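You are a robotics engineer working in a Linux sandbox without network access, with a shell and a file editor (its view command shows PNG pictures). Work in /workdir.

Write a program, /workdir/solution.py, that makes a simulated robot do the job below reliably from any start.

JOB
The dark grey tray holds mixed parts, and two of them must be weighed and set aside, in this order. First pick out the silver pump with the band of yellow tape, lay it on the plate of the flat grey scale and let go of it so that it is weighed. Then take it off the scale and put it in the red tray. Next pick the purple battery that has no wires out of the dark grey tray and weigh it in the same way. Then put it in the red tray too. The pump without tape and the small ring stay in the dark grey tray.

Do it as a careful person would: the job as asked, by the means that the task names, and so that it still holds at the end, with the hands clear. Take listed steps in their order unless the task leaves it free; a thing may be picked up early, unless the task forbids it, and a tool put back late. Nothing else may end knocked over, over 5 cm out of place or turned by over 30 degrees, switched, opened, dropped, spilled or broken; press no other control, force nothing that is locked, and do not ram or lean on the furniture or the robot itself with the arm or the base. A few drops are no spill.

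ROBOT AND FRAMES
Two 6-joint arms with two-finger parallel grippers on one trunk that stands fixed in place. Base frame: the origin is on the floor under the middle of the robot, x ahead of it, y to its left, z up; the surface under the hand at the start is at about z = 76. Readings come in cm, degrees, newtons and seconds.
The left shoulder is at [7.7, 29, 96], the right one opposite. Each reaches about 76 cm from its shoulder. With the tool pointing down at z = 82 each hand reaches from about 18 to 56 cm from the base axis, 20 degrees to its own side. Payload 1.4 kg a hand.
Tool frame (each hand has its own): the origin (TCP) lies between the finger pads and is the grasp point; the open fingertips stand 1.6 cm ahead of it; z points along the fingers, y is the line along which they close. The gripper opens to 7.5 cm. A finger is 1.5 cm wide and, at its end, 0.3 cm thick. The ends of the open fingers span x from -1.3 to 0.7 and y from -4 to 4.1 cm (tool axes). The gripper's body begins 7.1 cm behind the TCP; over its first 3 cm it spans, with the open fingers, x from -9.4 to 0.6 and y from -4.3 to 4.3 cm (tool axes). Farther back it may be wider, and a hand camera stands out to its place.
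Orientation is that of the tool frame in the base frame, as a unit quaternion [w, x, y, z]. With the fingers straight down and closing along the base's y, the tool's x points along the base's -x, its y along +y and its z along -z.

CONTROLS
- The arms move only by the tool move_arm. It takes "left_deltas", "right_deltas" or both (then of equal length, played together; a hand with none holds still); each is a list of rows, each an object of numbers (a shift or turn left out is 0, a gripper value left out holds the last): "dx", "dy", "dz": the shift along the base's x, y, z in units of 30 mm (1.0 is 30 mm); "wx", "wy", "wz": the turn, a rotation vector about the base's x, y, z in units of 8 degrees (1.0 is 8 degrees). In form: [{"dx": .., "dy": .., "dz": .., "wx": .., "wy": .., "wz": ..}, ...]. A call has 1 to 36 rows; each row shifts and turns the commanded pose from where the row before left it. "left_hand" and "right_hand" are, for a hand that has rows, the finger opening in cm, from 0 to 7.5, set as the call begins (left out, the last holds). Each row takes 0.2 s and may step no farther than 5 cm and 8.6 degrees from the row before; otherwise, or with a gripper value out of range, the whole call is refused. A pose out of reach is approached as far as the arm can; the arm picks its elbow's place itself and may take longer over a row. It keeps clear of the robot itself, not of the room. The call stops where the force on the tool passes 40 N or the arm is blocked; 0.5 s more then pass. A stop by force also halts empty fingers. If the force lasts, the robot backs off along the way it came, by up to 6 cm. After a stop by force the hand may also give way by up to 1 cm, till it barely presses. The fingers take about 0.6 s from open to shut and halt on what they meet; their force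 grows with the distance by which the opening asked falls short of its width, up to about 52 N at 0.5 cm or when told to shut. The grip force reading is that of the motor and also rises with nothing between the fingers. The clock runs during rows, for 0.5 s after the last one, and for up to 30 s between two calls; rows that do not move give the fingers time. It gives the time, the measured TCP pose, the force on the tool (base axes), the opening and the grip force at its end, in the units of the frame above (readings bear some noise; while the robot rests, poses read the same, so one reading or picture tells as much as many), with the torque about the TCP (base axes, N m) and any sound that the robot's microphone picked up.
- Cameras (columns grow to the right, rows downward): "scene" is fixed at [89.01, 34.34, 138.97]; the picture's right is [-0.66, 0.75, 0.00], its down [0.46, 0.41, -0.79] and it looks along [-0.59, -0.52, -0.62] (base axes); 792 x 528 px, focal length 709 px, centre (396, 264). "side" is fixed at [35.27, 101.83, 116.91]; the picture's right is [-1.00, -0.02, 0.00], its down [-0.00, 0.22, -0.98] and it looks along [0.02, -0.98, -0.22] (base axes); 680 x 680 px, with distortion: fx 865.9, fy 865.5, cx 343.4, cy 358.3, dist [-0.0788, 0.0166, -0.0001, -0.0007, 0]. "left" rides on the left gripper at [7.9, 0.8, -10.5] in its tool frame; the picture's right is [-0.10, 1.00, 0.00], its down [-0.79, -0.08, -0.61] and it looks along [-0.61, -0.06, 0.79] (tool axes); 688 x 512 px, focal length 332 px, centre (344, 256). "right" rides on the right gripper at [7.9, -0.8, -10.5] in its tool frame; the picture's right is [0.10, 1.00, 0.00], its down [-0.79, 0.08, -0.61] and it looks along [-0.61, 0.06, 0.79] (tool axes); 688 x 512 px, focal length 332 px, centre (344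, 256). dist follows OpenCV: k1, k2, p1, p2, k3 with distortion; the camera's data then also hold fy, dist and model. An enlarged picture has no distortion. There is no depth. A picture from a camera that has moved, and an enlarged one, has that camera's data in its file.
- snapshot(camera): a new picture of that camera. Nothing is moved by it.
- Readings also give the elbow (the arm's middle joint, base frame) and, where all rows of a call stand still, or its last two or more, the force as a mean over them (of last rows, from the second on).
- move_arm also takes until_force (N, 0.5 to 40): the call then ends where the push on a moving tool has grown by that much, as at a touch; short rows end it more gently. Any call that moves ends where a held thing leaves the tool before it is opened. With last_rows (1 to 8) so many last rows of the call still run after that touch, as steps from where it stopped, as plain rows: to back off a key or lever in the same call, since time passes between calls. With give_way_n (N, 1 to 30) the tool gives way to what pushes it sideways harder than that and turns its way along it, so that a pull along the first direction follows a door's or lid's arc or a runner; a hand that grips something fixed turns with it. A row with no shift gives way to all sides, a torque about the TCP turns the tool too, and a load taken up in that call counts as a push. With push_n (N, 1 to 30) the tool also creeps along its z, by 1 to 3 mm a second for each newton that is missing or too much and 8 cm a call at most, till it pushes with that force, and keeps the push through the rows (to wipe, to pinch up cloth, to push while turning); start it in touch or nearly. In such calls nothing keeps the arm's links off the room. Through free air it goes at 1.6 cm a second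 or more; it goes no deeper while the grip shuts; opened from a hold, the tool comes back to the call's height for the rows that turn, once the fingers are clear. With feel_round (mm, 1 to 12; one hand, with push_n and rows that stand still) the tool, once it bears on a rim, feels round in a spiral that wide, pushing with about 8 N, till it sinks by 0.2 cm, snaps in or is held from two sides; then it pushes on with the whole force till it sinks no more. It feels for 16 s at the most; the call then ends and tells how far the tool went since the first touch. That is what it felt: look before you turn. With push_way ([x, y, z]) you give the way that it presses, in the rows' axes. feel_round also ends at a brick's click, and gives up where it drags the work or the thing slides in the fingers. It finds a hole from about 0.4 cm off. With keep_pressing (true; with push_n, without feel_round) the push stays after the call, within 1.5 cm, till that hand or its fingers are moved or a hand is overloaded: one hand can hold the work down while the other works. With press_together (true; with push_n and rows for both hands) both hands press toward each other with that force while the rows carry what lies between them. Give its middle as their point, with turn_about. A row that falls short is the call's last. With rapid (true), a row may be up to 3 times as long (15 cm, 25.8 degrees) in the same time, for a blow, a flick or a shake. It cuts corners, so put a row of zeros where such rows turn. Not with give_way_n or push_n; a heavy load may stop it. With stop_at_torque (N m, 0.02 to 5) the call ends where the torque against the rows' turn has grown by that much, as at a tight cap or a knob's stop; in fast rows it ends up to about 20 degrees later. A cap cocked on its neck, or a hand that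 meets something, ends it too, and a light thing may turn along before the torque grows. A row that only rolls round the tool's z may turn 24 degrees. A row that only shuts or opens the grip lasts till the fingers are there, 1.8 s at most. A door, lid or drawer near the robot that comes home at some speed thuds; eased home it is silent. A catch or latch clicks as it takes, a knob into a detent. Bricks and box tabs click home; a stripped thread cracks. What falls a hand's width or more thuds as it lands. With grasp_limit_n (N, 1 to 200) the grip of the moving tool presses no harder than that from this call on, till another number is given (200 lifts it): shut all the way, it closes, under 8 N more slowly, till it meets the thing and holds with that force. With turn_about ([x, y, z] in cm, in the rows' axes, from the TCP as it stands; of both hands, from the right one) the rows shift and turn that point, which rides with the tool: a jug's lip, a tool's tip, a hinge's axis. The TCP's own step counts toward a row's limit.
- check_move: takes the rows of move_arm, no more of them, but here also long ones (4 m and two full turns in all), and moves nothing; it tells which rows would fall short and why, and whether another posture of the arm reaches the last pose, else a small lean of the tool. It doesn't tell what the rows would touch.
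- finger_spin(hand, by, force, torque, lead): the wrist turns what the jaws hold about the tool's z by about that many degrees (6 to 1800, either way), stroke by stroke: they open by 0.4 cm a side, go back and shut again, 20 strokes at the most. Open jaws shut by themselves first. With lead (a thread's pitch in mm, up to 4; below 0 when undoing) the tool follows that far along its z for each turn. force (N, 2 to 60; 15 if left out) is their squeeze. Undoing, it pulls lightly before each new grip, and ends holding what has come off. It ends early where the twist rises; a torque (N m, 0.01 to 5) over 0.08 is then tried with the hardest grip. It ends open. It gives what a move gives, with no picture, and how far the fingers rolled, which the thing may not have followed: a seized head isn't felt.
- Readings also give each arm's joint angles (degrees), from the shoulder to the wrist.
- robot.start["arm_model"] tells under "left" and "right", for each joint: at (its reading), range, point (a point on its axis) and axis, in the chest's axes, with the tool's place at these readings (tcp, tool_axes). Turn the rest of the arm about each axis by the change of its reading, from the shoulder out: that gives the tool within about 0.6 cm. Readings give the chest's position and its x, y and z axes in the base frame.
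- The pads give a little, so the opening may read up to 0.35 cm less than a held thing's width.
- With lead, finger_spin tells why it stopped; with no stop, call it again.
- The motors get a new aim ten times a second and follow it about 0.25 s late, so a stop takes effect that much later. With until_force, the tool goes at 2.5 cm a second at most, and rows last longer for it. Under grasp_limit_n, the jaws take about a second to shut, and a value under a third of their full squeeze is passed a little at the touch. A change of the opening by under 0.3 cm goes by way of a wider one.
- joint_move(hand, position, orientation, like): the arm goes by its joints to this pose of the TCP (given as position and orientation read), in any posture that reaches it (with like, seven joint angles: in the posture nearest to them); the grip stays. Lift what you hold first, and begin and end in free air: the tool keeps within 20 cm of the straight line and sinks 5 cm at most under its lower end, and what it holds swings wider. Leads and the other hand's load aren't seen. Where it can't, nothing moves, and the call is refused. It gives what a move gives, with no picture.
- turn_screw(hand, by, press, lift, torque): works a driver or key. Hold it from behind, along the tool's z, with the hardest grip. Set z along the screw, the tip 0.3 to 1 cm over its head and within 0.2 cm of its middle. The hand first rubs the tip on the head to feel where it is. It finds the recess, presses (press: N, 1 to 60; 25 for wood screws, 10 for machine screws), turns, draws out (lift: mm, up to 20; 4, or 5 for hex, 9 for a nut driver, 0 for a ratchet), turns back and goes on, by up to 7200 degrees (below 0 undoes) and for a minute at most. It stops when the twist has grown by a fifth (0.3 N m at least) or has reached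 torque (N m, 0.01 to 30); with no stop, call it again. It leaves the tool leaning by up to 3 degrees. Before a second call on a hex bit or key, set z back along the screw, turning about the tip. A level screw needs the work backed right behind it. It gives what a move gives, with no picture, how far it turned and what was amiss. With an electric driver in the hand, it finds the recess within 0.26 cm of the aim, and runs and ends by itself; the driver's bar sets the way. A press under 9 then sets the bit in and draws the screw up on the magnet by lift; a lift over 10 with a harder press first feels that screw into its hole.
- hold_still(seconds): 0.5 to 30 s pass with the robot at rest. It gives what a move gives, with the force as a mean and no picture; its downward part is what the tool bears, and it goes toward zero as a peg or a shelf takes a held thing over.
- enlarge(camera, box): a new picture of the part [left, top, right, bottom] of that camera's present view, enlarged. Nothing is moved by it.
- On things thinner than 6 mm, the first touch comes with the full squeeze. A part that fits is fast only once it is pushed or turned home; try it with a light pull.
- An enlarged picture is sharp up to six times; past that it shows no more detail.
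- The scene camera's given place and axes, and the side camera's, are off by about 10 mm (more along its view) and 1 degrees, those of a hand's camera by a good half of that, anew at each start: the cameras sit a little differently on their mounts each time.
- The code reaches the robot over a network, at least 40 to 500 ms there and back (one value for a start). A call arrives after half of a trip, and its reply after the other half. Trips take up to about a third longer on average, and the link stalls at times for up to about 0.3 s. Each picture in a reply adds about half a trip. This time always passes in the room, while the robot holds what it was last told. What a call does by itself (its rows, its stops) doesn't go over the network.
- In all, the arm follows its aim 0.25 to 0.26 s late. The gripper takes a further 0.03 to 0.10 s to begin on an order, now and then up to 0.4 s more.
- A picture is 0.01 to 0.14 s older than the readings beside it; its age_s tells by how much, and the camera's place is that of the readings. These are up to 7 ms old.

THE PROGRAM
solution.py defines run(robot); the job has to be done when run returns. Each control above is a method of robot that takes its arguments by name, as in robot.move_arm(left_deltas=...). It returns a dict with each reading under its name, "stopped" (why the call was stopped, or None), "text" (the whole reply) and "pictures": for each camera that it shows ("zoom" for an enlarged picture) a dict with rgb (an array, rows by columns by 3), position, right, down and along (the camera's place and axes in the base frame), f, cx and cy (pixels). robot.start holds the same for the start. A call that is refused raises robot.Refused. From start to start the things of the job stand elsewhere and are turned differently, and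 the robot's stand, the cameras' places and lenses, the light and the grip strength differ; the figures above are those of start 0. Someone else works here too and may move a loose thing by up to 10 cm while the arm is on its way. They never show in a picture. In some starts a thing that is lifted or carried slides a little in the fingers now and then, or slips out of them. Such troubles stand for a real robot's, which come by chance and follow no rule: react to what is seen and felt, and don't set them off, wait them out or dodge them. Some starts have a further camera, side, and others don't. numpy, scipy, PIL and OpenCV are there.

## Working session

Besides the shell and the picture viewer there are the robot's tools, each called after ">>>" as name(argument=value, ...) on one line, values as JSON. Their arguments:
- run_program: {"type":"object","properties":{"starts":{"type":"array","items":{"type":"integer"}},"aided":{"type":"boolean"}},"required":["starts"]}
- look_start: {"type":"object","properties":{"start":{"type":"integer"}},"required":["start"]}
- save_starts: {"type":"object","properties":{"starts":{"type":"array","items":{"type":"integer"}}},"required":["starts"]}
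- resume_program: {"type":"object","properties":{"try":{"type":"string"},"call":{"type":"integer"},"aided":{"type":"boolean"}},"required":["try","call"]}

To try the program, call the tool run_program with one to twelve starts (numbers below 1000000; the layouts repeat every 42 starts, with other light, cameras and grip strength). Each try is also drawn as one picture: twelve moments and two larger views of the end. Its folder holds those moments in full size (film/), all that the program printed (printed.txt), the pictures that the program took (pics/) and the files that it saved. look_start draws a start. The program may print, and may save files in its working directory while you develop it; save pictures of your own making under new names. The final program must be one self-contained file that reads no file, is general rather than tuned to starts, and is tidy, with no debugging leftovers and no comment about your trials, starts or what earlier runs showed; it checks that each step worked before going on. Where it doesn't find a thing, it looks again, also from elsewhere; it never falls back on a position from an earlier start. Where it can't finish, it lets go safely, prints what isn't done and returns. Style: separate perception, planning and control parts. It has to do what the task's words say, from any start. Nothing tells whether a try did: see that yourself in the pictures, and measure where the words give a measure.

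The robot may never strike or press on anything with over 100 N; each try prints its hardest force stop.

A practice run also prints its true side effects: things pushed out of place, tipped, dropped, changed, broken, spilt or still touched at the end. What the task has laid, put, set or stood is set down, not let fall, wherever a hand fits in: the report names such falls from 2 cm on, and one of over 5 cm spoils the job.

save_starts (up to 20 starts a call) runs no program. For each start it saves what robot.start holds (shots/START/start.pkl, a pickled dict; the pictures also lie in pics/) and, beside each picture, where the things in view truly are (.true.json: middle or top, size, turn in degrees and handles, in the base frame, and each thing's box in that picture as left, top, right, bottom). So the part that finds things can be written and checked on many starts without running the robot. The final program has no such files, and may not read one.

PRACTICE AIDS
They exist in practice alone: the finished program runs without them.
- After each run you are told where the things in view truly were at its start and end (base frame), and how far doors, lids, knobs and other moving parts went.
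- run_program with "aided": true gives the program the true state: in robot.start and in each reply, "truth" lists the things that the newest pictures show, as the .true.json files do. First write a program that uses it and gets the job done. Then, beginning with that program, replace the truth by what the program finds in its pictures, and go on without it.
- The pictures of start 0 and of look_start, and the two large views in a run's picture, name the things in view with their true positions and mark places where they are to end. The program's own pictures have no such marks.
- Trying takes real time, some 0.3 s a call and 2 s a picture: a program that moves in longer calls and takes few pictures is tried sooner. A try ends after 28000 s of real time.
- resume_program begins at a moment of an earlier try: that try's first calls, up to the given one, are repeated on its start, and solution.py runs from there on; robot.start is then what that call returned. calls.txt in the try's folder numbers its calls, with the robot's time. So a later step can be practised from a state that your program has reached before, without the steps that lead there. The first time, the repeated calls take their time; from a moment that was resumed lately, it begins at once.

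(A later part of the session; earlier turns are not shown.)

```bash
cd /workdir; cat src/50_control.py
```

```text
# ======================================================================================================
# Control
# ======================================================================================================

ROW_UNITS = np.array([3.0, 3.0, 3.0, 8.0, 8.0, 8.0])
MOST_ROWS = 36
TRAVEL_LEVEL = BENCH_Z + 10.5
CARRY_LEVEL = BENCH_Z + 6.5
GRIP_FORCE = 35.0
SETTLING_TIME = 2.5
ATTEMPTS = 10
SIDES = (0, 40, -40)
SURVEY_POINTS = [(47, -24), (47, 8), (30, 34), (33, -32), (55, -34), (46, 30), (33, 0), (57, -4), (42, -44)]


class Setback(Exception):
    """A step didn't work, and may be tried anew."""


class Shortfall(Setback):
    """The arm didn't get all the way."""


class Stuck(Exception):
    """The job can't go on."""


class Scene:
    """What is known about the things of the job."""

    def __init__(self):
        self.source, self.scale, self.target = Tray('dark grey tray', 'grey'), Scale(), Tray('red tray', 'red')
        self.fixtures = [self.source, self.scale, self.target]
        self.parts = [Part('taped pump', 'yellow', 1.2, 3.04, 0.12, (-2.5, -0.28), (-2.5, -0.28, 2.16), 2.96),
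                      Part('bare battery', 'purple', 0.72, 2.48, 0.06, (-2.48, 2.48))]
        self.bystander = BarePump()


class Hand:
    """One arm with its gripper and camera. Targets are true poses; the eye tells how the readings differ."""

    def __init__(self, robot, name):
        self.robot, self.name = robot, name
        start = robot.start
        self.arm = Arm(start['arm_model'][name], pose(np.transpose(start['chest axes']), start['chest position']))
        self._note(start)
        self.command = self.read
        self.first_picture = Picture(start['pictures'][name])
        self.eye = Eye(self.read, self.first_picture)
        self.load = self.hold = None

    def _note(self, reply):
        w, x, y, z = reply[self.name + '_orientation']
        self.read = pose(Rotation.from_quat([x, y, z, w]).as_matrix(), reply[self.name + '_position'])
        self.width = reply[self.name + '_gripper_width']

    @property
    def place(self):
        return corrected(self.read, self.eye.error)

    def aim(self, targets):
        """The readings that go with true poses."""
        return corrected(targets, -self.eye.error)

    def strain(self, targets):
        return self.arm.strain(self.aim(targets)) + body_cost(targets)

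    def snapshot(self):
        return Picture(self.robot.snapshot(camera=self.name)['pictures'][self.name])

    def enlarge(self, box):
        return Picture(self.robot.enlarge(camera=self.name, box=box)['pictures']['zoom'])

    def look(self):
        """A new picture, without the gripper and what it holds."""
        picture = self.eye.past_gripper(self.snapshot(), self.width)
        if self.load:
            return picture.masked(picture.cover(inv(self.hold @ self.eye.mount), self.load.lumps(), 8))
        return picture

    def follow(self, commands, opening=None, **options):
        """Plays commanded poses, one to a row."""
        if opening is not None:
            options[self.name + '_hand'] = float(min(opening, WIDE_OPEN))
        commands = np.array([self.command, *self.arm.drawn_in(np.array([*commands, commands[-1]]))])
        rows = [dict(zip(('dx', 'dy', 'dz', 'wx', 'wy', 'wz'), row.tolist()))
                for row in difference(commands[1:], commands[:-1]) / ROW_UNITS]
        for first in range(0, len(rows), MOST_ROWS):
            reply = self.robot.move_arm(**{self.name + '_deltas': rows[first:first + MOST_ROWS]}, **options)
            self._note(reply)
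            if reply['stopped']:
                self.command = self.read
                raise Setback(reply['stopped'])
            if 'out of reach' in reply['text']:
                self.command = self.read
                raise Shortfall('the arm fell short')
        self.command = commands[-1]

    def travel(self, target, opening=None, level=TRAVEL_LEVEL):
        """A long move through free air."""
        self.follow(self.arm.path(self.command, self.aim(target), level, 2.2 if self.load else 3.2), opening)

    def nudge(self, target, stride=1.0):
        """A short, straight move by what still lacks, which makes up for the joints' sag and play."""
        change = difference(target, self.place)
        length = max(norm(change[:3]), norm(change[3:]) / 3)
        start = self.arm.taut(self.command, self.read, change / max(length, 1))
        self.follow(corrected(start, np.outer(np.linspace(0, 1, int(length / stride) + 2), change)))

    def sink(self, target, tolerance):
        """Goes down by ever smaller steps, since the joints move in jerks and must not overshoot."""
        for _ in range(30):
            lack, lag, across = (target - self.place)[:3, 3], (self.read - self.command)[:3, 3], target[:3, 1]
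            is_blocked = lag[2] > 1.55 or norm(lag[:2]) > 1.8
            if -lack[2] < tolerance + 0.25 * is_blocked:
                break
            if is_blocked:
                raise Setback('the fingers met something')
            step = np.clip(0.45 * (-lack[2] - 0.15), 0.07, 0.6)
            self.follow([shifted(self.command, 0.35 * (lack @ across) * across - step * lift_way(target))])

    def ease(self):
        """Takes most of the push off the joints, so that none of them slips on later."""
        self.follow([corrected(self.read, 0.3 * difference(self.command, self.read))])

    def lift_off(self):
        """Raises the tool just clear of the floor, without ever pressing on it."""
        height = self.place[2, 3] + 0.5
        for _ in range(10):
            self.follow([self.arm.raised(self.command, 0.35)])
            if self.place[2, 3] > height:
                break

    def rise(self, height):
        """Up till the TCP is this high. Open fingers first leave along their length."""
        if not self.load and self.place[2, 3] < height - 3:
            self.nudge(shifted(self.place, 2 * lift_way(self.place)), 0.5)
        if self.place[2, 3] < height - 0.5:
            self.nudge(shifted(self.place, (height - self.place[2, 3]) * UP))

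    def touch_down(self, target):
        """Goes down till something holds the hand back, and eases off. Gives the height over the target."""
        self.nudge(shifted(target, 0.4 * UP))
        free = self.read[2, 3] - self.command[2, 3]
        for _ in range(9):
            before = self.read[2, 3]
            self.follow([shifted(self.command, -0.3 * UP)])
            height, pressed = self.place[2, 3] - target[2, 3], self.read[2, 3] - self.command[2, 3] - free
            if before - self.read[2, 3] < 0.12 and pressed > 0.4 + ramp(height, 0.4, 0.9):
                self.follow([shifted(self.command, pressed * UP)])
                break
        return height

    def set_fingers(self, opening):
        self.follow([self.command] * 5, opening, grasp_limit_n=GRIP_FORCE)

    def underside(self):
        """The height of the lowest point of the part that is held."""
        return apply(self.place @ inv(self.hold), self.load.axis_points())[:, 2].min() - self.load.radius

    def park(self):
        side = np.sign(self.arm.base[1])
        self.travel(shifted(DOWN, [27, 41 * side, 98]), None if self.load else WIDE_OPEN)


class Job:
    """The steps of the job, each with its checks."""

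    def __init__(self, robot):
        self.robot, self.scene = robot, Scene()
        self.hands = [Hand(robot, 'left'), Hand(robot, 'right')]
        self.hand = self.hands[1]
        self.planner, self.misses = Planner(self.hands, self.scene), []
        self.open_steps = [(part, goal) for part in self.scene.parts for goal in (self.scene.scale, self.scene.target)]

    def work(self):
        self.get_ready()
        home = self.note_bystander()
        while self.open_steps:
            self.deliver(*self.open_steps[0])
            self.open_steps, self.misses = self.open_steps[1:], []
        for part in self.scene.parts[:-1]:
            self.open_steps = [(part, self.scene.target)]
            if not self.rests_on(part, self.scene.target):
                self.deliver(part, self.scene.target)
            self.open_steps = []
        if home:
            self.restore_bystander(*home)

    def use(self, hand):
        """Only one hand at a time is over the work."""
        if hand is not self.hand:
            self.hand.park()
            self.hand = hand

    # ---- looking ----

    def get_ready(self):
        """Moves both hands aside, calibrates their cameras and finds the trays and the scale."""
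        for hand in self.hands:
            hand.park()
            pictures = [hand.first_picture, hand.snapshot()]
            hand.eye.calibrate(pictures)
            for picture in pictures:
                self.discover(hand.eye, hand.eye.past_gripper(picture, WIDE_OPEN))
        for fixture in reversed(self.scene.fixtures):
            self.find(fixture)

    def discover(self, eye, picture):
        """Looks in a picture for the fixtures that haven't been seen yet."""
        for fixture in self.scene.fixtures:
            if fixture.place is None:
                eye.detect(picture, fixture)

    def look_at(self, point, distance, side=0, way=-UP):
        """A picture of a point on the bench, or None if no hand can take one."""
        hand, tool = self.planner.view(np.r_[point[:2], BENCH_Z + 1], distance, side, way, self.hand)
        if hand is None:
            return None
        self.use(hand)
        with suppress(Shortfall):
            hand.travel(tool, None if hand.load else WIDE_OPEN)
        return hand.look()

    def inspect(self, fixture, side=0):
        """A picture with the fixture in its middle, or None if the fixture isn't about where it was."""
        for _ in range(3):
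            before = fixture.place[:3, 3]
            picture = self.look_at(before, fixture.viewing_distance, side)
            if picture is None or not self.hand.eye.detect(picture, fixture, strict=True):
                return None
            if norm(fixture.place[:3, 3] - before) < 4:
                return picture
        return None

    def find(self, fixture, side=0):
        """Looks for a fixture where it was last seen, and then all over the bench; gives a near picture."""
        points = SURVEY_POINTS * 2
        if fixture.place is not None:
            for swing in SIDES:
                if picture := self.inspect(fixture, side + swing):
                    return picture
            points = [*(fixture.place[:2, 3] + grid([-7, 7], [-8, 8])), *points]
        for k, point in enumerate(points):
            picture = self.look_at(point, 37, side if k < len(SURVEY_POINTS) else side + 40)
            if picture and self.hand.eye.detect(picture, fixture) and (picture := self.inspect(fixture, side)):
                return picture
        raise Stuck(f'the {fixture.name} was not found')

    def look_over(self, holder, point, side):
        """A near picture of a fixture, or of a point on the bench."""
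        if holder is not Bench:
            return self.find(holder, side)
        picture = self.look_at(point, Tray.viewing_distance, side)
        for fixture in self.scene.fixtures if picture else []:
            self.hand.eye.track(picture, fixture)
        return picture

    def locate(self, part):
        """Looks for a part where it should be, then from other sides and round about; gives a near picture."""
        holder = part.holder or self.scene.source
        expected = (part if part.holder else holder).place[:2, 3]
        looks = [(holder, expected, side) for side in SIDES]
        looks += [(Bench, expected + offset, 0) for offset in grid([-8, 8], [-9, 9])]
        looks += [(fixture, fixture.place[:2, 3], 0) for fixture in self.scene.fixtures]
        looks += [(Bench, point, 0) for point in SURVEY_POINTS]
        followed = []
        while looks:
            holder, point, side = looks.pop(0)
            picture = self.look_over(holder, point, side)
            sightings = self.hand.eye.detect_part(picture, part, self.scene.fixtures + [Bench]) if picture else []
            for each in sightings:
                if each.holder is holder and (holder is not Bench or norm(each.point - point) < 6):
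                    part.holder, part.local = each.holder, each.local
                    return picture
            leads = [each for each in sightings if all(norm(each.point - old) > 3 for old in followed)]
            if leads:
                lead = min(leads, key=lambda each: norm(each.point - expected))
                followed.append(lead.point)
                looks[:0] = [(lead.holder, lead.point, side) for side in SIDES]
        raise Stuck(f'the {part.name} was not found')

    def rests_on(self, part, goal):
        """Whether the part is seen to lie still on the goal for a while, with the hands off it."""
        for _ in range(4):
            self.locate(part)
            if part.holder is not goal or not goal.bears(part):
                return False
            before = part.place[:3, 3]
            self.robot.hold_still(seconds=SETTLING_TIME)
            seen = self.hand.eye.track_part(self.hand.look(), part, self.scene.fixtures)
            if seen and norm(part.place[:3, 3] - before) < 0.3:
                return True
        return False

    # ---- picking ----

    def deliver(self, part, goal):
        """Takes a part from wherever it lies and lays it on the goal, till it is seen to rest there."""
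        for _ in range(ATTEMPTS):
            try:
                self.recover()
                if self.hand.load:
                    self.lay(part, goal)
                elif not (len(self.misses) > 1 and part.holder is goal and goal.bears(part)):
                    self.lay(part, self.pick(part, goal))
                if self.rests_on(part, goal):
                    return
            except Setback as setback:
                print(f'Trying anew with the {part.name}: {setback}')
        raise Stuck(f'the {part.name} could not be brought to the {goal.name}')

    def pick(self, part, goal):
        """Lifts the part. Gives where to take it: to the goal, or first to the scale if no grasp goes all the way."""
        picture = self.locate(part)
        clutter = self.hand.eye.clutter(picture, part)
        grasp = self.planner.grasp(part, goal, clutter, self.misses)
        if grasp is None:
            goal = self.scene.scale
            grasp = self.planner.grasp(part, goal, clutter, self.misses)
        if grasp is None:
            raise Setback('no grasp is within reach')
        self.grip(part, grasp)
        hand = self.hand
        gripped, escape = hand.place, self.planner.escape(hand, clutter)
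        hand.lift_off()
        hand.nudge(shifted(gripped, escape + 1.4 * UP), 0.4)
        self.lift()
        return goal

    def grip(self, part, grasp):
        self.misses.append(part.place @ grasp.approach)
        self.use(grasp.hand)
        hand = self.hand
        self.approach(part, grasp)
        hand.sink(part.place @ grasp.approach, 0.08)
        hand.ease()
        hand.set_fingers(0)
        if abs(hand.width - 2 * part.grip_half(grasp.hold)) > 0.5:
            hand.set_fingers(grasp.opening)
            raise Setback('the fingers missed it')
        hand.load, hand.hold, self.misses = part, grasp.hold, []

    def approach(self, part, grasp):
        """Brings the open fingers down to just over the part, looking at it anew at every stage."""
        hand, holder = self.hand, part.holder
        rim = 2 * part.radius if isinstance(holder, Scale) else Tray.height - holder.floor
        nearest = min(self.scene.fixtures, key=lambda each: norm(each.place[:3, 3] - part.place[:3, 3]))
        anchor = nearest if holder is Bench else holder

        def target(height=None):
            tool = part.place @ grasp.approach
            return shifted(tool, (height or hand.place[2, 3] - tool[2, 3]) * lift_way(tool))

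        def look(from_above=None):
            picture, on_anchor = hand.look(), inv(anchor.place) @ part.place
            anchored, is_low = hand.eye.track(picture, anchor), from_above is not None
            part.local = inv(holder.place) @ anchor.place @ on_anchor
            if not hand.eye.track_part(picture, part, self.scene.fixtures, anchored, may_be_hidden=is_low):
                raise Setback('it is not where it was')
            if is_low and apart(part.place, from_above)[0] > 1.5:
                raise Setback('it is moving away')
            return part.place

        hand.travel(target(rim + 3.5), grasp.opening)
        first_seen = look()
        for height, tolerance in ((rim + 0.8, 0.3), (1.8 * part.radius + 0.3, 0.16), (0.7, 0.12)):
            if height > 1:
                hand.nudge(target(height))
            else:
                hand.sink(target(height), 0.15)
            look(first_seen)
            for _ in range(3):
                along, across = np.abs((inv(hand.place) @ target())[:2, 3])
                if across > tolerance or along > 3 * tolerance:
                    hand.nudge(target())
                    look(first_seen)

    def lift(self):
        """Raises the held part till all of it is above the trays' rims."""
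        hand = self.hand
        hand.rise(CARRY_LEVEL + hand.place[2, 3] - hand.underside())
        self.check_load()
        hand.rise(CARRY_LEVEL + hand.place[2, 3] - hand.underside())

    def check_load(self):
        """Makes sure that the part is still held, and sees how it sits in the fingers."""
        hand = self.hand
        if hand.width < EMPTY_WIDTH:
            raise Setback('it slipped out')
        hand.hold = hand.eye.held_part(hand.snapshot(), hand.load, hand.hold)

    # ---- laying ----

    def carry(self, part, goal):
        """Takes the held part over a free spot of the goal. Gives that spot, in the goal's frame."""
        hand = self.hand
        for _ in range(4):
            spot = self.planner.laying(hand, part, goal)
            if spot is None:
                self.put_back()
                raise Setback(f'the {goal.name} is out of reach')
            above = shifted(goal.place @ spot @ hand.hold, (CARRY_LEVEL - BENCH_Z - goal.floor) * UP)
            hand.travel(above, level=above[2, 3])
            self.check_load()
            picture = hand.look()
            if not hand.eye.track(picture, goal):
                self.find(goal)
            elif not any(self.has_moved(picture, other) for other in self.scene.parts
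                         if other is not part and other.holder is goal):
                return spot
        raise Setback(f'the {goal.name} is not as it was')

    def has_moved(self, picture, part):
        """Whether the picture shows a part at another place in its holder; if so, that place is noted."""
        for each in self.hand.eye.detect_part(picture, part, [part.holder, Bench])[:1]:
            if each.holder is part.holder and norm(each.point - part.place[:2, 3]) > 0.8:
                part.local = each.local
                return True
        return False

    def lay(self, part, goal):
        hand, spot = self.hand, self.carry(part, goal)

        def target(height):
            return shifted(goal.place @ spot @ hand.hold, height * UP)

        for stage, height in enumerate((4.6, 2.0) if isinstance(goal, Tray) else (2.0,)):
            hand.nudge(target(height))
            self.check_load()
            if not hand.eye.track(hand.look(), goal) and stage == 0:
                raise Setback(f'the {goal.name} is not where it was')
        if hand.touch_down(target(0)) > 1.2:
            raise Setback('it met something on the way down')
        self.release(goal)

    def put_back(self):
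        """Lays the held part down where it was taken from."""
        hand, part = self.hand, self.hand.load
        tool = part.place @ hand.hold
        above = shifted(tool, (CARRY_LEVEL - BENCH_Z - part.holder.floor) * UP)
        hand.travel(above, level=above[2, 3])
        hand.nudge(shifted(tool, 2 * UP))
        hand.touch_down(tool)
        self.release(part.holder)

    def release(self, holder):
        """Opens the fingers a little, then as far as there is room, and leaves upward."""
        hand, part = self.hand, self.hand.load
        self.unload(holder)
        hand.set_fingers(max(hand.width, 2 * part.grip_half(hand.hold)) + 0.5)
        opening = self.planner.widest_opening(hand, part)
        if opening > hand.width + 0.35:
            hand.set_fingers(opening)
        hand.rise(TRAVEL_LEVEL)

    def unload(self, holder):
        """Notes that the part that was held now lies under the hand."""
        hand, part = self.hand, self.hand.load
        part.holder, hand.load = holder, None
        part.local = levelled(inv(holder.place) @ hand.place @ inv(hand.hold), holder.floor + part.radius)

    # ---- the pump that is to stay as it is ----

    def see_bystander(self):
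        """Finds the bare pump in the dark tray, and gives the picture."""
        scene = self.scene
        for side in SIDES:
            picture = self.find(scene.source, side)
            if self.hand.eye.sweep(picture, scene.bystander, scene.source, scene.parts):
                return picture
        raise Setback('it was not found')

    def note_bystander(self):
        """The bare pump's place in its tray and its roll, before anything is touched; or None."""
        self.locate(self.scene.parts[0])
        with suppress(Setback):
            pump = self.scene.bystander
            self.see_bystander()
            return pump.local, self.measure_roll(pump)
        return None

    def restore_bystander(self, home, home_roll):
        """A jolt sets the bare pump rolling. If that has happened, it is turned back to how it lay."""
        pump = self.scene.bystander
        with suppress(Setback):
            self.see_bystander()
            distance, heading = apart(pump.local, home)
            if distance < 0.35 and heading < 15:
                return
        for _ in range(ATTEMPTS + int(180 / pump.flat)):
            try:
                self.recover()
                if self.hand.load:
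                    self.put_back()
                picture = self.see_bystander()
                clutter, (distance, heading) = self.hand.eye.clutter(picture, pump), apart(pump.local, home)
                angle = (home_roll - self.measure_roll(pump) + 180) % 360 - 180
                if np.hypot(angle, heading) < 20 and distance < 4:
                    return
                self.turn_back(pump, home, angle, clutter)
            except Setback as setback:
                print(f'Trying anew with the {pump.name}: {setback}')
        raise Stuck(f'the {pump.name} could not be turned back to how it lay')

    def measure_roll(self, pump):
        """How far a pump has rolled about its axis, from close looks from both sides."""
        scores = []
        for side in (1, -1):
            way = unit(pump.place[:3, :3] @ [0.5, 0.35 * side, -1])
            picture = self.look_at(pump.place[:3, 3], Tray.viewing_distance, 30 * side, way)
            if picture and self.hand.eye.track(picture, pump.holder):
                close = self.hand.enlarge(self.hand.eye.box_round(picture, pump))
                scores.append(self.hand.eye.roll_scores(close, pump))
        if not scores:
            raise Setback('it could not be seen closely')
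        return ROLLS[sum(scores).argmax()]

    def turn_back(self, pump, home, angle, clutter):
        """Turns a pump about its axis by the angle or by some of it, without taking it out of its tray."""
        tray = pump.holder
        grasp, spot = self.planner.regrasp(pump, home, angle, clutter)
        if grasp is None:
            raise Stuck(f'the {pump.name} has rolled, and there is no room to turn it back')
        self.grip(pump, grasp)
        hand = self.hand
        hand.lift_off()
        hand.nudge(shifted(hand.place, 0.6 * UP))
        for height in (1.1, 0.9):
            hand.nudge(shifted(tray.place @ spot @ hand.hold, height * UP))
            hand.eye.track(hand.look(), tray)
        self.check_load()
        hand.touch_down(tray.place @ spot @ hand.hold)
        self.release(tray)

    # ---- after a setback, and at the end ----

    def recover(self):
        """Brings the hand into free air, and notes where a part that slipped out has gone."""
        hand = self.hand
        if hand.load:
            hand.set_fingers(0)
            if hand.width < EMPTY_WIDTH:
                self.unload(Bench)
        if hand.load:
            self.lift()
        else:
            hand.rise(TRAVEL_LEVEL)

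    def finish(self):
        """Sets down whatever is still held, takes the hand clear and tells what isn't done."""
        for _ in range(3):
            try:
                self.recover()
                if self.hand.load:
                    self.put_back()
                self.hand.park()
                break
            except (Setback, self.robot.Refused) as reason:
                print(f'Trouble on the way out: {reason}')
        for part, goal in self.open_steps:
            print(f'Not done: bringing the {part.name} to the {goal.name}.')


def run(robot):
    job = Job(robot)
    try:
        job.work()
    except (Stuck, Setback, robot.Refused) as reason:
        print(f'Stopping: {reason}')
    job.finish()
```

```bash
cd /workdir; cat src/10_geometry.py src/20_shapes.py
```

```text
"""Weighs the taped pump and then the bare battery, and sets each aside in the red tray.

Perception fits known shapes to the edges and colours in the hand cameras' pictures. Each fit also tells
how far the hand truly is from where its motors say. Planning chooses the hand, the grasp and the spot to
lay the part on, by reach and clearance. Control moves in short, checked steps and starts a step anew
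when a part has been moved or has slipped. Lengths are in cm and angles in degrees.
"""
from collections import namedtuple
from contextlib import suppress
from functools import cached_property

import cv2
import numpy as np
from numpy.linalg import inv, norm
from scipy.spatial import cKDTree
from scipy.spatial.transform import Rotation

# ======================================================================================================
# Geometry
# ======================================================================================================

UP = np.array([0.0, 0.0, 1.0])


def turn(vector):
    """Rotation matrix (or a stack of them) for a rotation vector."""
    vector = np.asarray(vector, float)
    return Rotation.from_rotvec(vector.reshape(-1, 3), degrees=True).as_matrix().reshape(vector.shape + (3,))


def turn_vector(matrix):
    return Rotation.from_matrix(matrix.reshape(-1, 3, 3)).as_rotvec(degrees=True).reshape(matrix.shape[:-1])


def unit(vector):
    return vector / np.maximum(norm(vector, axis=-1, keepdims=True), 1e-9)


def ramp(value, low, high):
    return np.clip((value - low) / (high - low), 0, 1)


def grid(*axes):
    """All combinations of the given values, one to a row."""
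    return np.stack(np.meshgrid(*axes, indexing='ij'), -1).reshape(-1, len(axes)).astype(float)


def pose(rotation=np.eye(3), position=(0, 0, 0)):
    """Homogeneous transform (or a stack of them)."""
    rotation, position = np.asarray(rotation, float), np.asarray(position, float)
    result = np.zeros(np.broadcast_shapes(rotation.shape[:-2], position.shape[:-1]) + (4, 4))
    result[..., :3, :3], result[..., :3, 3], result[..., 3, 3] = rotation, position, 1
    return result


def spin(axis, angle):
    """Transform that turns about axis 0, 1 or 2."""
    return pose(turn(np.multiply.outer(angle, np.eye(3)[axis])))


def flat_pose(x, y, z, yaw):
    return pose(position=np.stack(np.broadcast_arrays(x, y, z), -1)) @ spin(2, yaw)


def levelled(transform, z):
    """The pose at height z with the same heading, but neither pitch nor roll."""
    return flat_pose(*transform[:2, 3], z, np.degrees(np.arctan2(transform[1, 0], transform[0, 0])))


def shifted(transform, shift):
    return pose(position=shift) @ transform


def corrected(transform, error):
    """The transform shifted by error[:3] and turned about its own origin by error[3:], in base axes."""
    return pose(turn(error[..., 3:]) @ transform[..., :3, :3], transform[..., :3, 3] + error[..., :3])


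def difference(target, start):
    """The shift and the turn that take one pose to another, as `corrected` uses them."""
    rotation = target[..., :3, :3] @ np.swapaxes(start[..., :3, :3], -1, -2)
    return np.concatenate([target[..., :3, 3] - start[..., :3, 3], turn_vector(rotation)], -1)


def apart(one, other):
    """Distance and angle between two poses."""
    change = difference(one, other)
    return norm(change[:3]), norm(change[3:])


def apply(transform, points):
    return points @ np.swapaxes(transform[..., :3, :3], -1, -2) + transform[..., None, :3, 3]


def trace(corners, step):
    """An outline: evenly spaced points along a polyline, each followed by its direction."""
    corners = np.asarray(corners, float)
    run = np.r_[0, np.cumsum(norm(np.diff(corners, axis=0), axis=1))]
    count = max(2, int(run[-1] / step))
    at = (np.arange(count) + 0.5) * run[-1] / count
    piece = np.searchsorted(run, at) - 1
    along = unit(corners[piece + 1] - corners[piece])
    return np.c_[corners[piece] + along * (at - run[piece])[:, None], along]


def rounded_box(half, radius, z, step=0.5, grow=0.0):
    """Counterclockwise outline of a level rectangle with round corners."""
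    corners = [[sx * (half[0] - radius) + (radius + grow) * np.cos(angle),
                sy * (half[1] - radius) + (radius + grow) * np.sin(angle), z]
               for k, (sx, sy) in enumerate([(1, 1), (-1, 1), (-1, -1), (1, -1)])
               for angle in np.radians(90 * k + np.linspace(0, 90, 7))]
    return trace(corners + corners[:1], step)


def facing(outline, eye):
    """How squarely the wall under each point of a counterclockwise outline faces the eye."""
    return (unit(eye - outline[:, :3]) * np.cross(outline[:, 3:], UP)).sum(1)


def signed_distance(*beyond):
    """Signed distance to a solid, from how far a point lies beyond its faces in square directions."""
    beyond = np.stack(np.broadcast_arrays(*beyond))
    return np.sqrt((np.maximum(beyond, 0) ** 2).sum(0)) + np.minimum(beyond.max(0), 0)


# ======================================================================================================
# Shapes of the things and of the gripper
# ======================================================================================================

BENCH_Z = 76.0
FINGERTIP = 1.6
CAMERA_IN_TOOL = np.array([[7.9, 0.0, -10.5]])
CAMERA_RADIUS = 2.0
WIDE_OPEN = 7.5
EMPTY_WIDTH = 0.35
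NOZZLE_RADIUS = 0.5
# Sections of a finger: z, the x of its back and front edges, and its thickness (tool frame).
FINGER = np.array([(1.6, -0.8, 0.6, 0.3), (-1.2, -3.0, 0.65, 0.72), (-4.9, -6.0, 0.65, 2.35)])


class Bench:
    """The work surface. Like the trays and the scale, it can hold a part."""
    name, floor, height = 'bench', 0.0, 0.0
    place = pose(position=[0, 0, BENCH_Z])


class Tray:
    """An open box. Its frame lies in the middle of its foot, with x along its length.

    To tell it from things of a like size, a share (`purity`) of the points of its `face` must show its `finish`.
    """
    half, radius, wall, height, floor = np.array([7.5, 5.75]), 0.8, 0.3, 4.0, 0.3
    face = grid(np.linspace(-6, 6, 5), np.linspace(-4.4, 4.4, 4), [height])
    viewing_distance = 24.0

    def __init__(self, name, colour):
        self.name, self.colour, self.finish, self.place = name, colour, colour, None
        self.body, self.ground, self.purity = ('red', 'not red', 0.6) if colour == 'red' else ('not green', 'green', 0.7)

    def ring(self, grow, z=height, step=0.5):
        return rounded_box(self.half, self.radius, z, step, grow)

    def outline(self, eye):
        foot = self.ring(0, 0, 0.8)
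        return np.vstack([self.ring(0), self.ring(-self.wall), foot[facing(foot, eye) > 0.12]])

    def probes(self, eye):
        """Points on both sides of the silhouette, with the colours they should have."""
        outside = self.ring(0.17, step=0.8)
        return [(self.ring(-0.15, step=0.8)[:, :3], self.body), (outside[facing(outside, eye) < 0, :3], self.ground)]

    def signature(self, eye):
        """Points well inside and well outside, with the colours they should have."""
        outside = self.ring(1.2, step=2.5)
        return [(self.face, self.colour), (outside[facing(outside, eye) < 0, :3], self.ground)]

    def distance(self, points, from_inside):
        beyond = np.abs(points[..., :2]) - self.half
        if from_inside:
            return signed_distance(-beyond.max(-1) - self.wall, points[..., 2] - self.height)
        return signed_distance(beyond[..., 0], beyond[..., 1], points[..., 2] - self.height)

    def bears(self, part):
        """Whether the part lies inside, below the rim."""
        axis = apply(part.local, part.axis_points())
        return (np.abs(axis[:, :2]) < self.half).all() and axis[:, 2].max() < self.height


class Scale:
    """A flat plate. Its frame lies in the middle of its foot, with x pointing away from the display."""
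    name, half, radius, height, floor = 'scale', np.array([10.98, 8.47]), 1.8, 1.8, 1.8
    plate_middle, plate_half = np.array([1.8, 0.0]), np.array([7.0, 7.3])
    button = np.array([-8.6, -5.5, 2.0])
    face = grid(np.linspace(-9, 9, 10), np.linspace(-6.5, 6.5, 8), [height])
    viewing_distance = 30.0

    def __init__(self):
        self.finish, self.purity, self.place = 'plain', 0.53, None

    def ring(self, grow, step=0.5):
        return rounded_box(self.half, self.radius, self.height - 0.1, step, grow)

    def outline(self, eye):
        return self.ring(0)

    def probes(self, eye):
        return [(self.ring(-0.25, 1)[:, :3], 'not green'), (self.ring(0.25, 1)[:, :3], 'not pale')]

    def signature(self, eye):
        return [(grid(np.linspace(-9, 9, 5), np.linspace(-7, 7, 4), [self.height]), 'pale'),
                (self.ring(1.5, 3)[:, :3], 'not pale')]

    def distance(self, points, from_inside):
        beyond = np.abs(points[..., :2]) - self.half
        return signed_distance(beyond[..., 0], beyond[..., 1], points[..., 2] - self.height)

    def bears(self, part):
        """Whether the part lies wholly on the plate."""
        return (np.abs(apply(part.local, part.axis_points())[:, :2] - self.plate_middle) < self.plate_half - 0.5).all()


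class Part:
    """A cylinder with a coloured stretch, and perhaps a nozzle. Its frame lies in the cylinder's middle,
    with x along its axis. Its place is kept relative to whatever it lies in or on."""
    purity = 0.65

    def __init__(self, name, colour, radius, half, bevel, coloured, seams=(), nozzle=0.0):
        self.name, self.colour, self.radius, self.half, self.bevel = name, colour, radius, half, bevel
        self.coloured, self.seams, self.nozzle = coloured, seams, nozzle
        self.holder = self.local = None

    @property
    def place(self):
        return self.holder.place @ self.local

    def skin(self, xs, angles, grow=0.0):
        """Surface points; angle 0 is the side towards z."""
        x, angle = grid(xs, np.radians(angles)).T
        return np.c_[x, (self.radius + grow) * np.sin(angle), (self.radius + grow) * np.cos(angle)]

    def outline(self, eye):
        """The edges that an eye on the z side sees."""
        edges = [trace(self.skin([0.15 - self.half, self.half - 0.15], [angle]), 0.2) for angle in (-82, 82)]
        edges += [trace(self.skin([x], np.linspace(-60, 60, 9), -0.02), 0.25) for x in self.seams]
        for end in (-1, 1):
            if end * eye[0] - self.half > 0.3 * eye[2] and not (end > 0 and self.nozzle):
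                edges.append(trace(self.skin([end * self.half], np.linspace(0, 360, 25), -self.bevel), 0.2))
            else:
                edges.append(trace(self.skin([end * (self.half - self.bevel / 2)], np.linspace(-60, 60, 9), -0.05), 0.15))
        return np.vstack(edges)

    def probes(self):
        """Points that should have the part's colour, and points round them that should not."""
        low, high = self.coloured
        stretch = np.linspace(low + 0.2, high - 0.2, 7)
        around = [self.skin(stretch, [-85, 85], 0.2), self.skin([high + 0.3, high + 0.7], [-40, 0, 40])]
        if low > -self.half:
            around.append(self.skin([low - 0.3], [-40, 0, 40]))
        on = self.skin(stretch, [-62, -42, -18, 18, 42, 62])
        return [(on, 'faintly ' + self.colour), (np.vstack(around), 'not ' + self.colour)]

    def lumps(self):
        """Convex pieces that cover the part, as corner points."""
        ring = np.arange(0, 360, 45)
        pieces = [self.skin([-self.half - 0.1, self.half + 0.1], ring, 0.05)]
        return pieces + ([self.skin([self.half, self.half + self.nozzle], ring, -0.25)] if self.nozzle else [])

    def axis_points(self):
        return grid(np.linspace(0.5 * self.radius - self.half, self.half + self.nozzle - self.radius, 6), [0], [0])

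    def grip_half(self, hold):
        """Half the width between fingers that hold the part across its middle, or by its ends."""
        return np.where(np.abs(hold[..., 0, 1]) > 0.7, self.half, self.radius)

    def distance(self, points):
        along = np.maximum(-self.half - points[..., 0], points[..., 0] - self.half - self.nozzle)
        return signed_distance(along, norm(points[..., 1:], axis=-1) - self.radius)


class BarePump(Part):
    """The pump without tape. It stands out only by its brightness; its terminals and spouts show its roll."""
    purity = 0.55
    terminals = grid([-3.32, -3.2, -3.08], [-0.82, 0.82], [-0.06, 0.06])
    # Pieces of the spouts: the y and z of the axis, the radius and the stretch along x.
    spouts = [(-0.355, 0.03, 0.53, (4.8, 5.5)), (-0.355, 0.03, 0.28, (3.5, 4.2)), (0.445, 0.35, 0.245, (3.3, 3.9))]
    # The angle between the flats of the casing, on which it lies still.
    flat = 30.0

    def __init__(self):
        super().__init__('bare pump', 'silver', 1.2, 3.04, 0.12, (-3.04, 3.04), (0.1, 2.16), 2.96)

    def probes(self):
        stretch = np.linspace(0.2 - self.half, self.half - 0.2, 7)
        return [(self.skin(stretch, [-42, -18, 18, 42]), 'silver'), (grid([4.8, 5.1, 5.4], [0], [0]), 'silver'),
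                (self.skin(stretch, [-85, 85], 0.2), 'not silver')]


def finger_outline(opening):
    """The fingers' edges as the hand's camera sees them."""
    edges = [([(0.6, 0.25, 1.5), (0.64, 0.71, -1.22), (0.65, 1.54, -3.2)], 0.2),
             ([(0.57, 0.08, 1.55), (0.57, 0.24, 1.55)], 0.03),
             ([(0.45, 0.02, 1.6), (-0.55, 0.02, 1.6)], 0.15),
             ([(-1.56, 0.09, 1.0), (-3.99, 0.09, -2.8)], 0.25)]
    return np.vstack([trace((np.array(corners) + [0, opening / 2, 0]) * [1, side, 1], step)
                      for corners, step in edges for side in (1, -1)])


def gripper_lumps(opening):
    """Convex pieces that cover the gripper, as corner points in the tool frame."""
    sections = [grid([back, front], [0, thick], [z]) for z, back, front, thick in FINGER]
    pieces = [np.vstack(sections[:2]), np.vstack(sections[1:]), grid([0.7, -9.4], [0, 2.6], [-4.9, -7.1])]
    half = max(4.4, opening / 2 + 2.6)
    return ([(piece + [0, opening / 2, 0]) * [1, side, 1] for piece in pieces for side in (1, -1)]
            + [grid([0.7, -9.4], [-half, half], [-5.6, -9])])


def finger_skin(side):
    """Points on the outer face of a finger whose inner face lies at y = 0."""
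    points = []
    for z in (1.6, 0.8, 0, -0.8, -1.6, -2.2, -2.9, -3.8, -4.9):
        back, front, thick = [np.interp(-z, -FINGER[:, 0], FINGER[:, k]) for k in (1, 2, 3)]
        points += [(x, side * thick, z) for x in np.linspace(back, front, 4)]
    return np.array(points + [(-9.4, side * 2.4, -4.9)])
```

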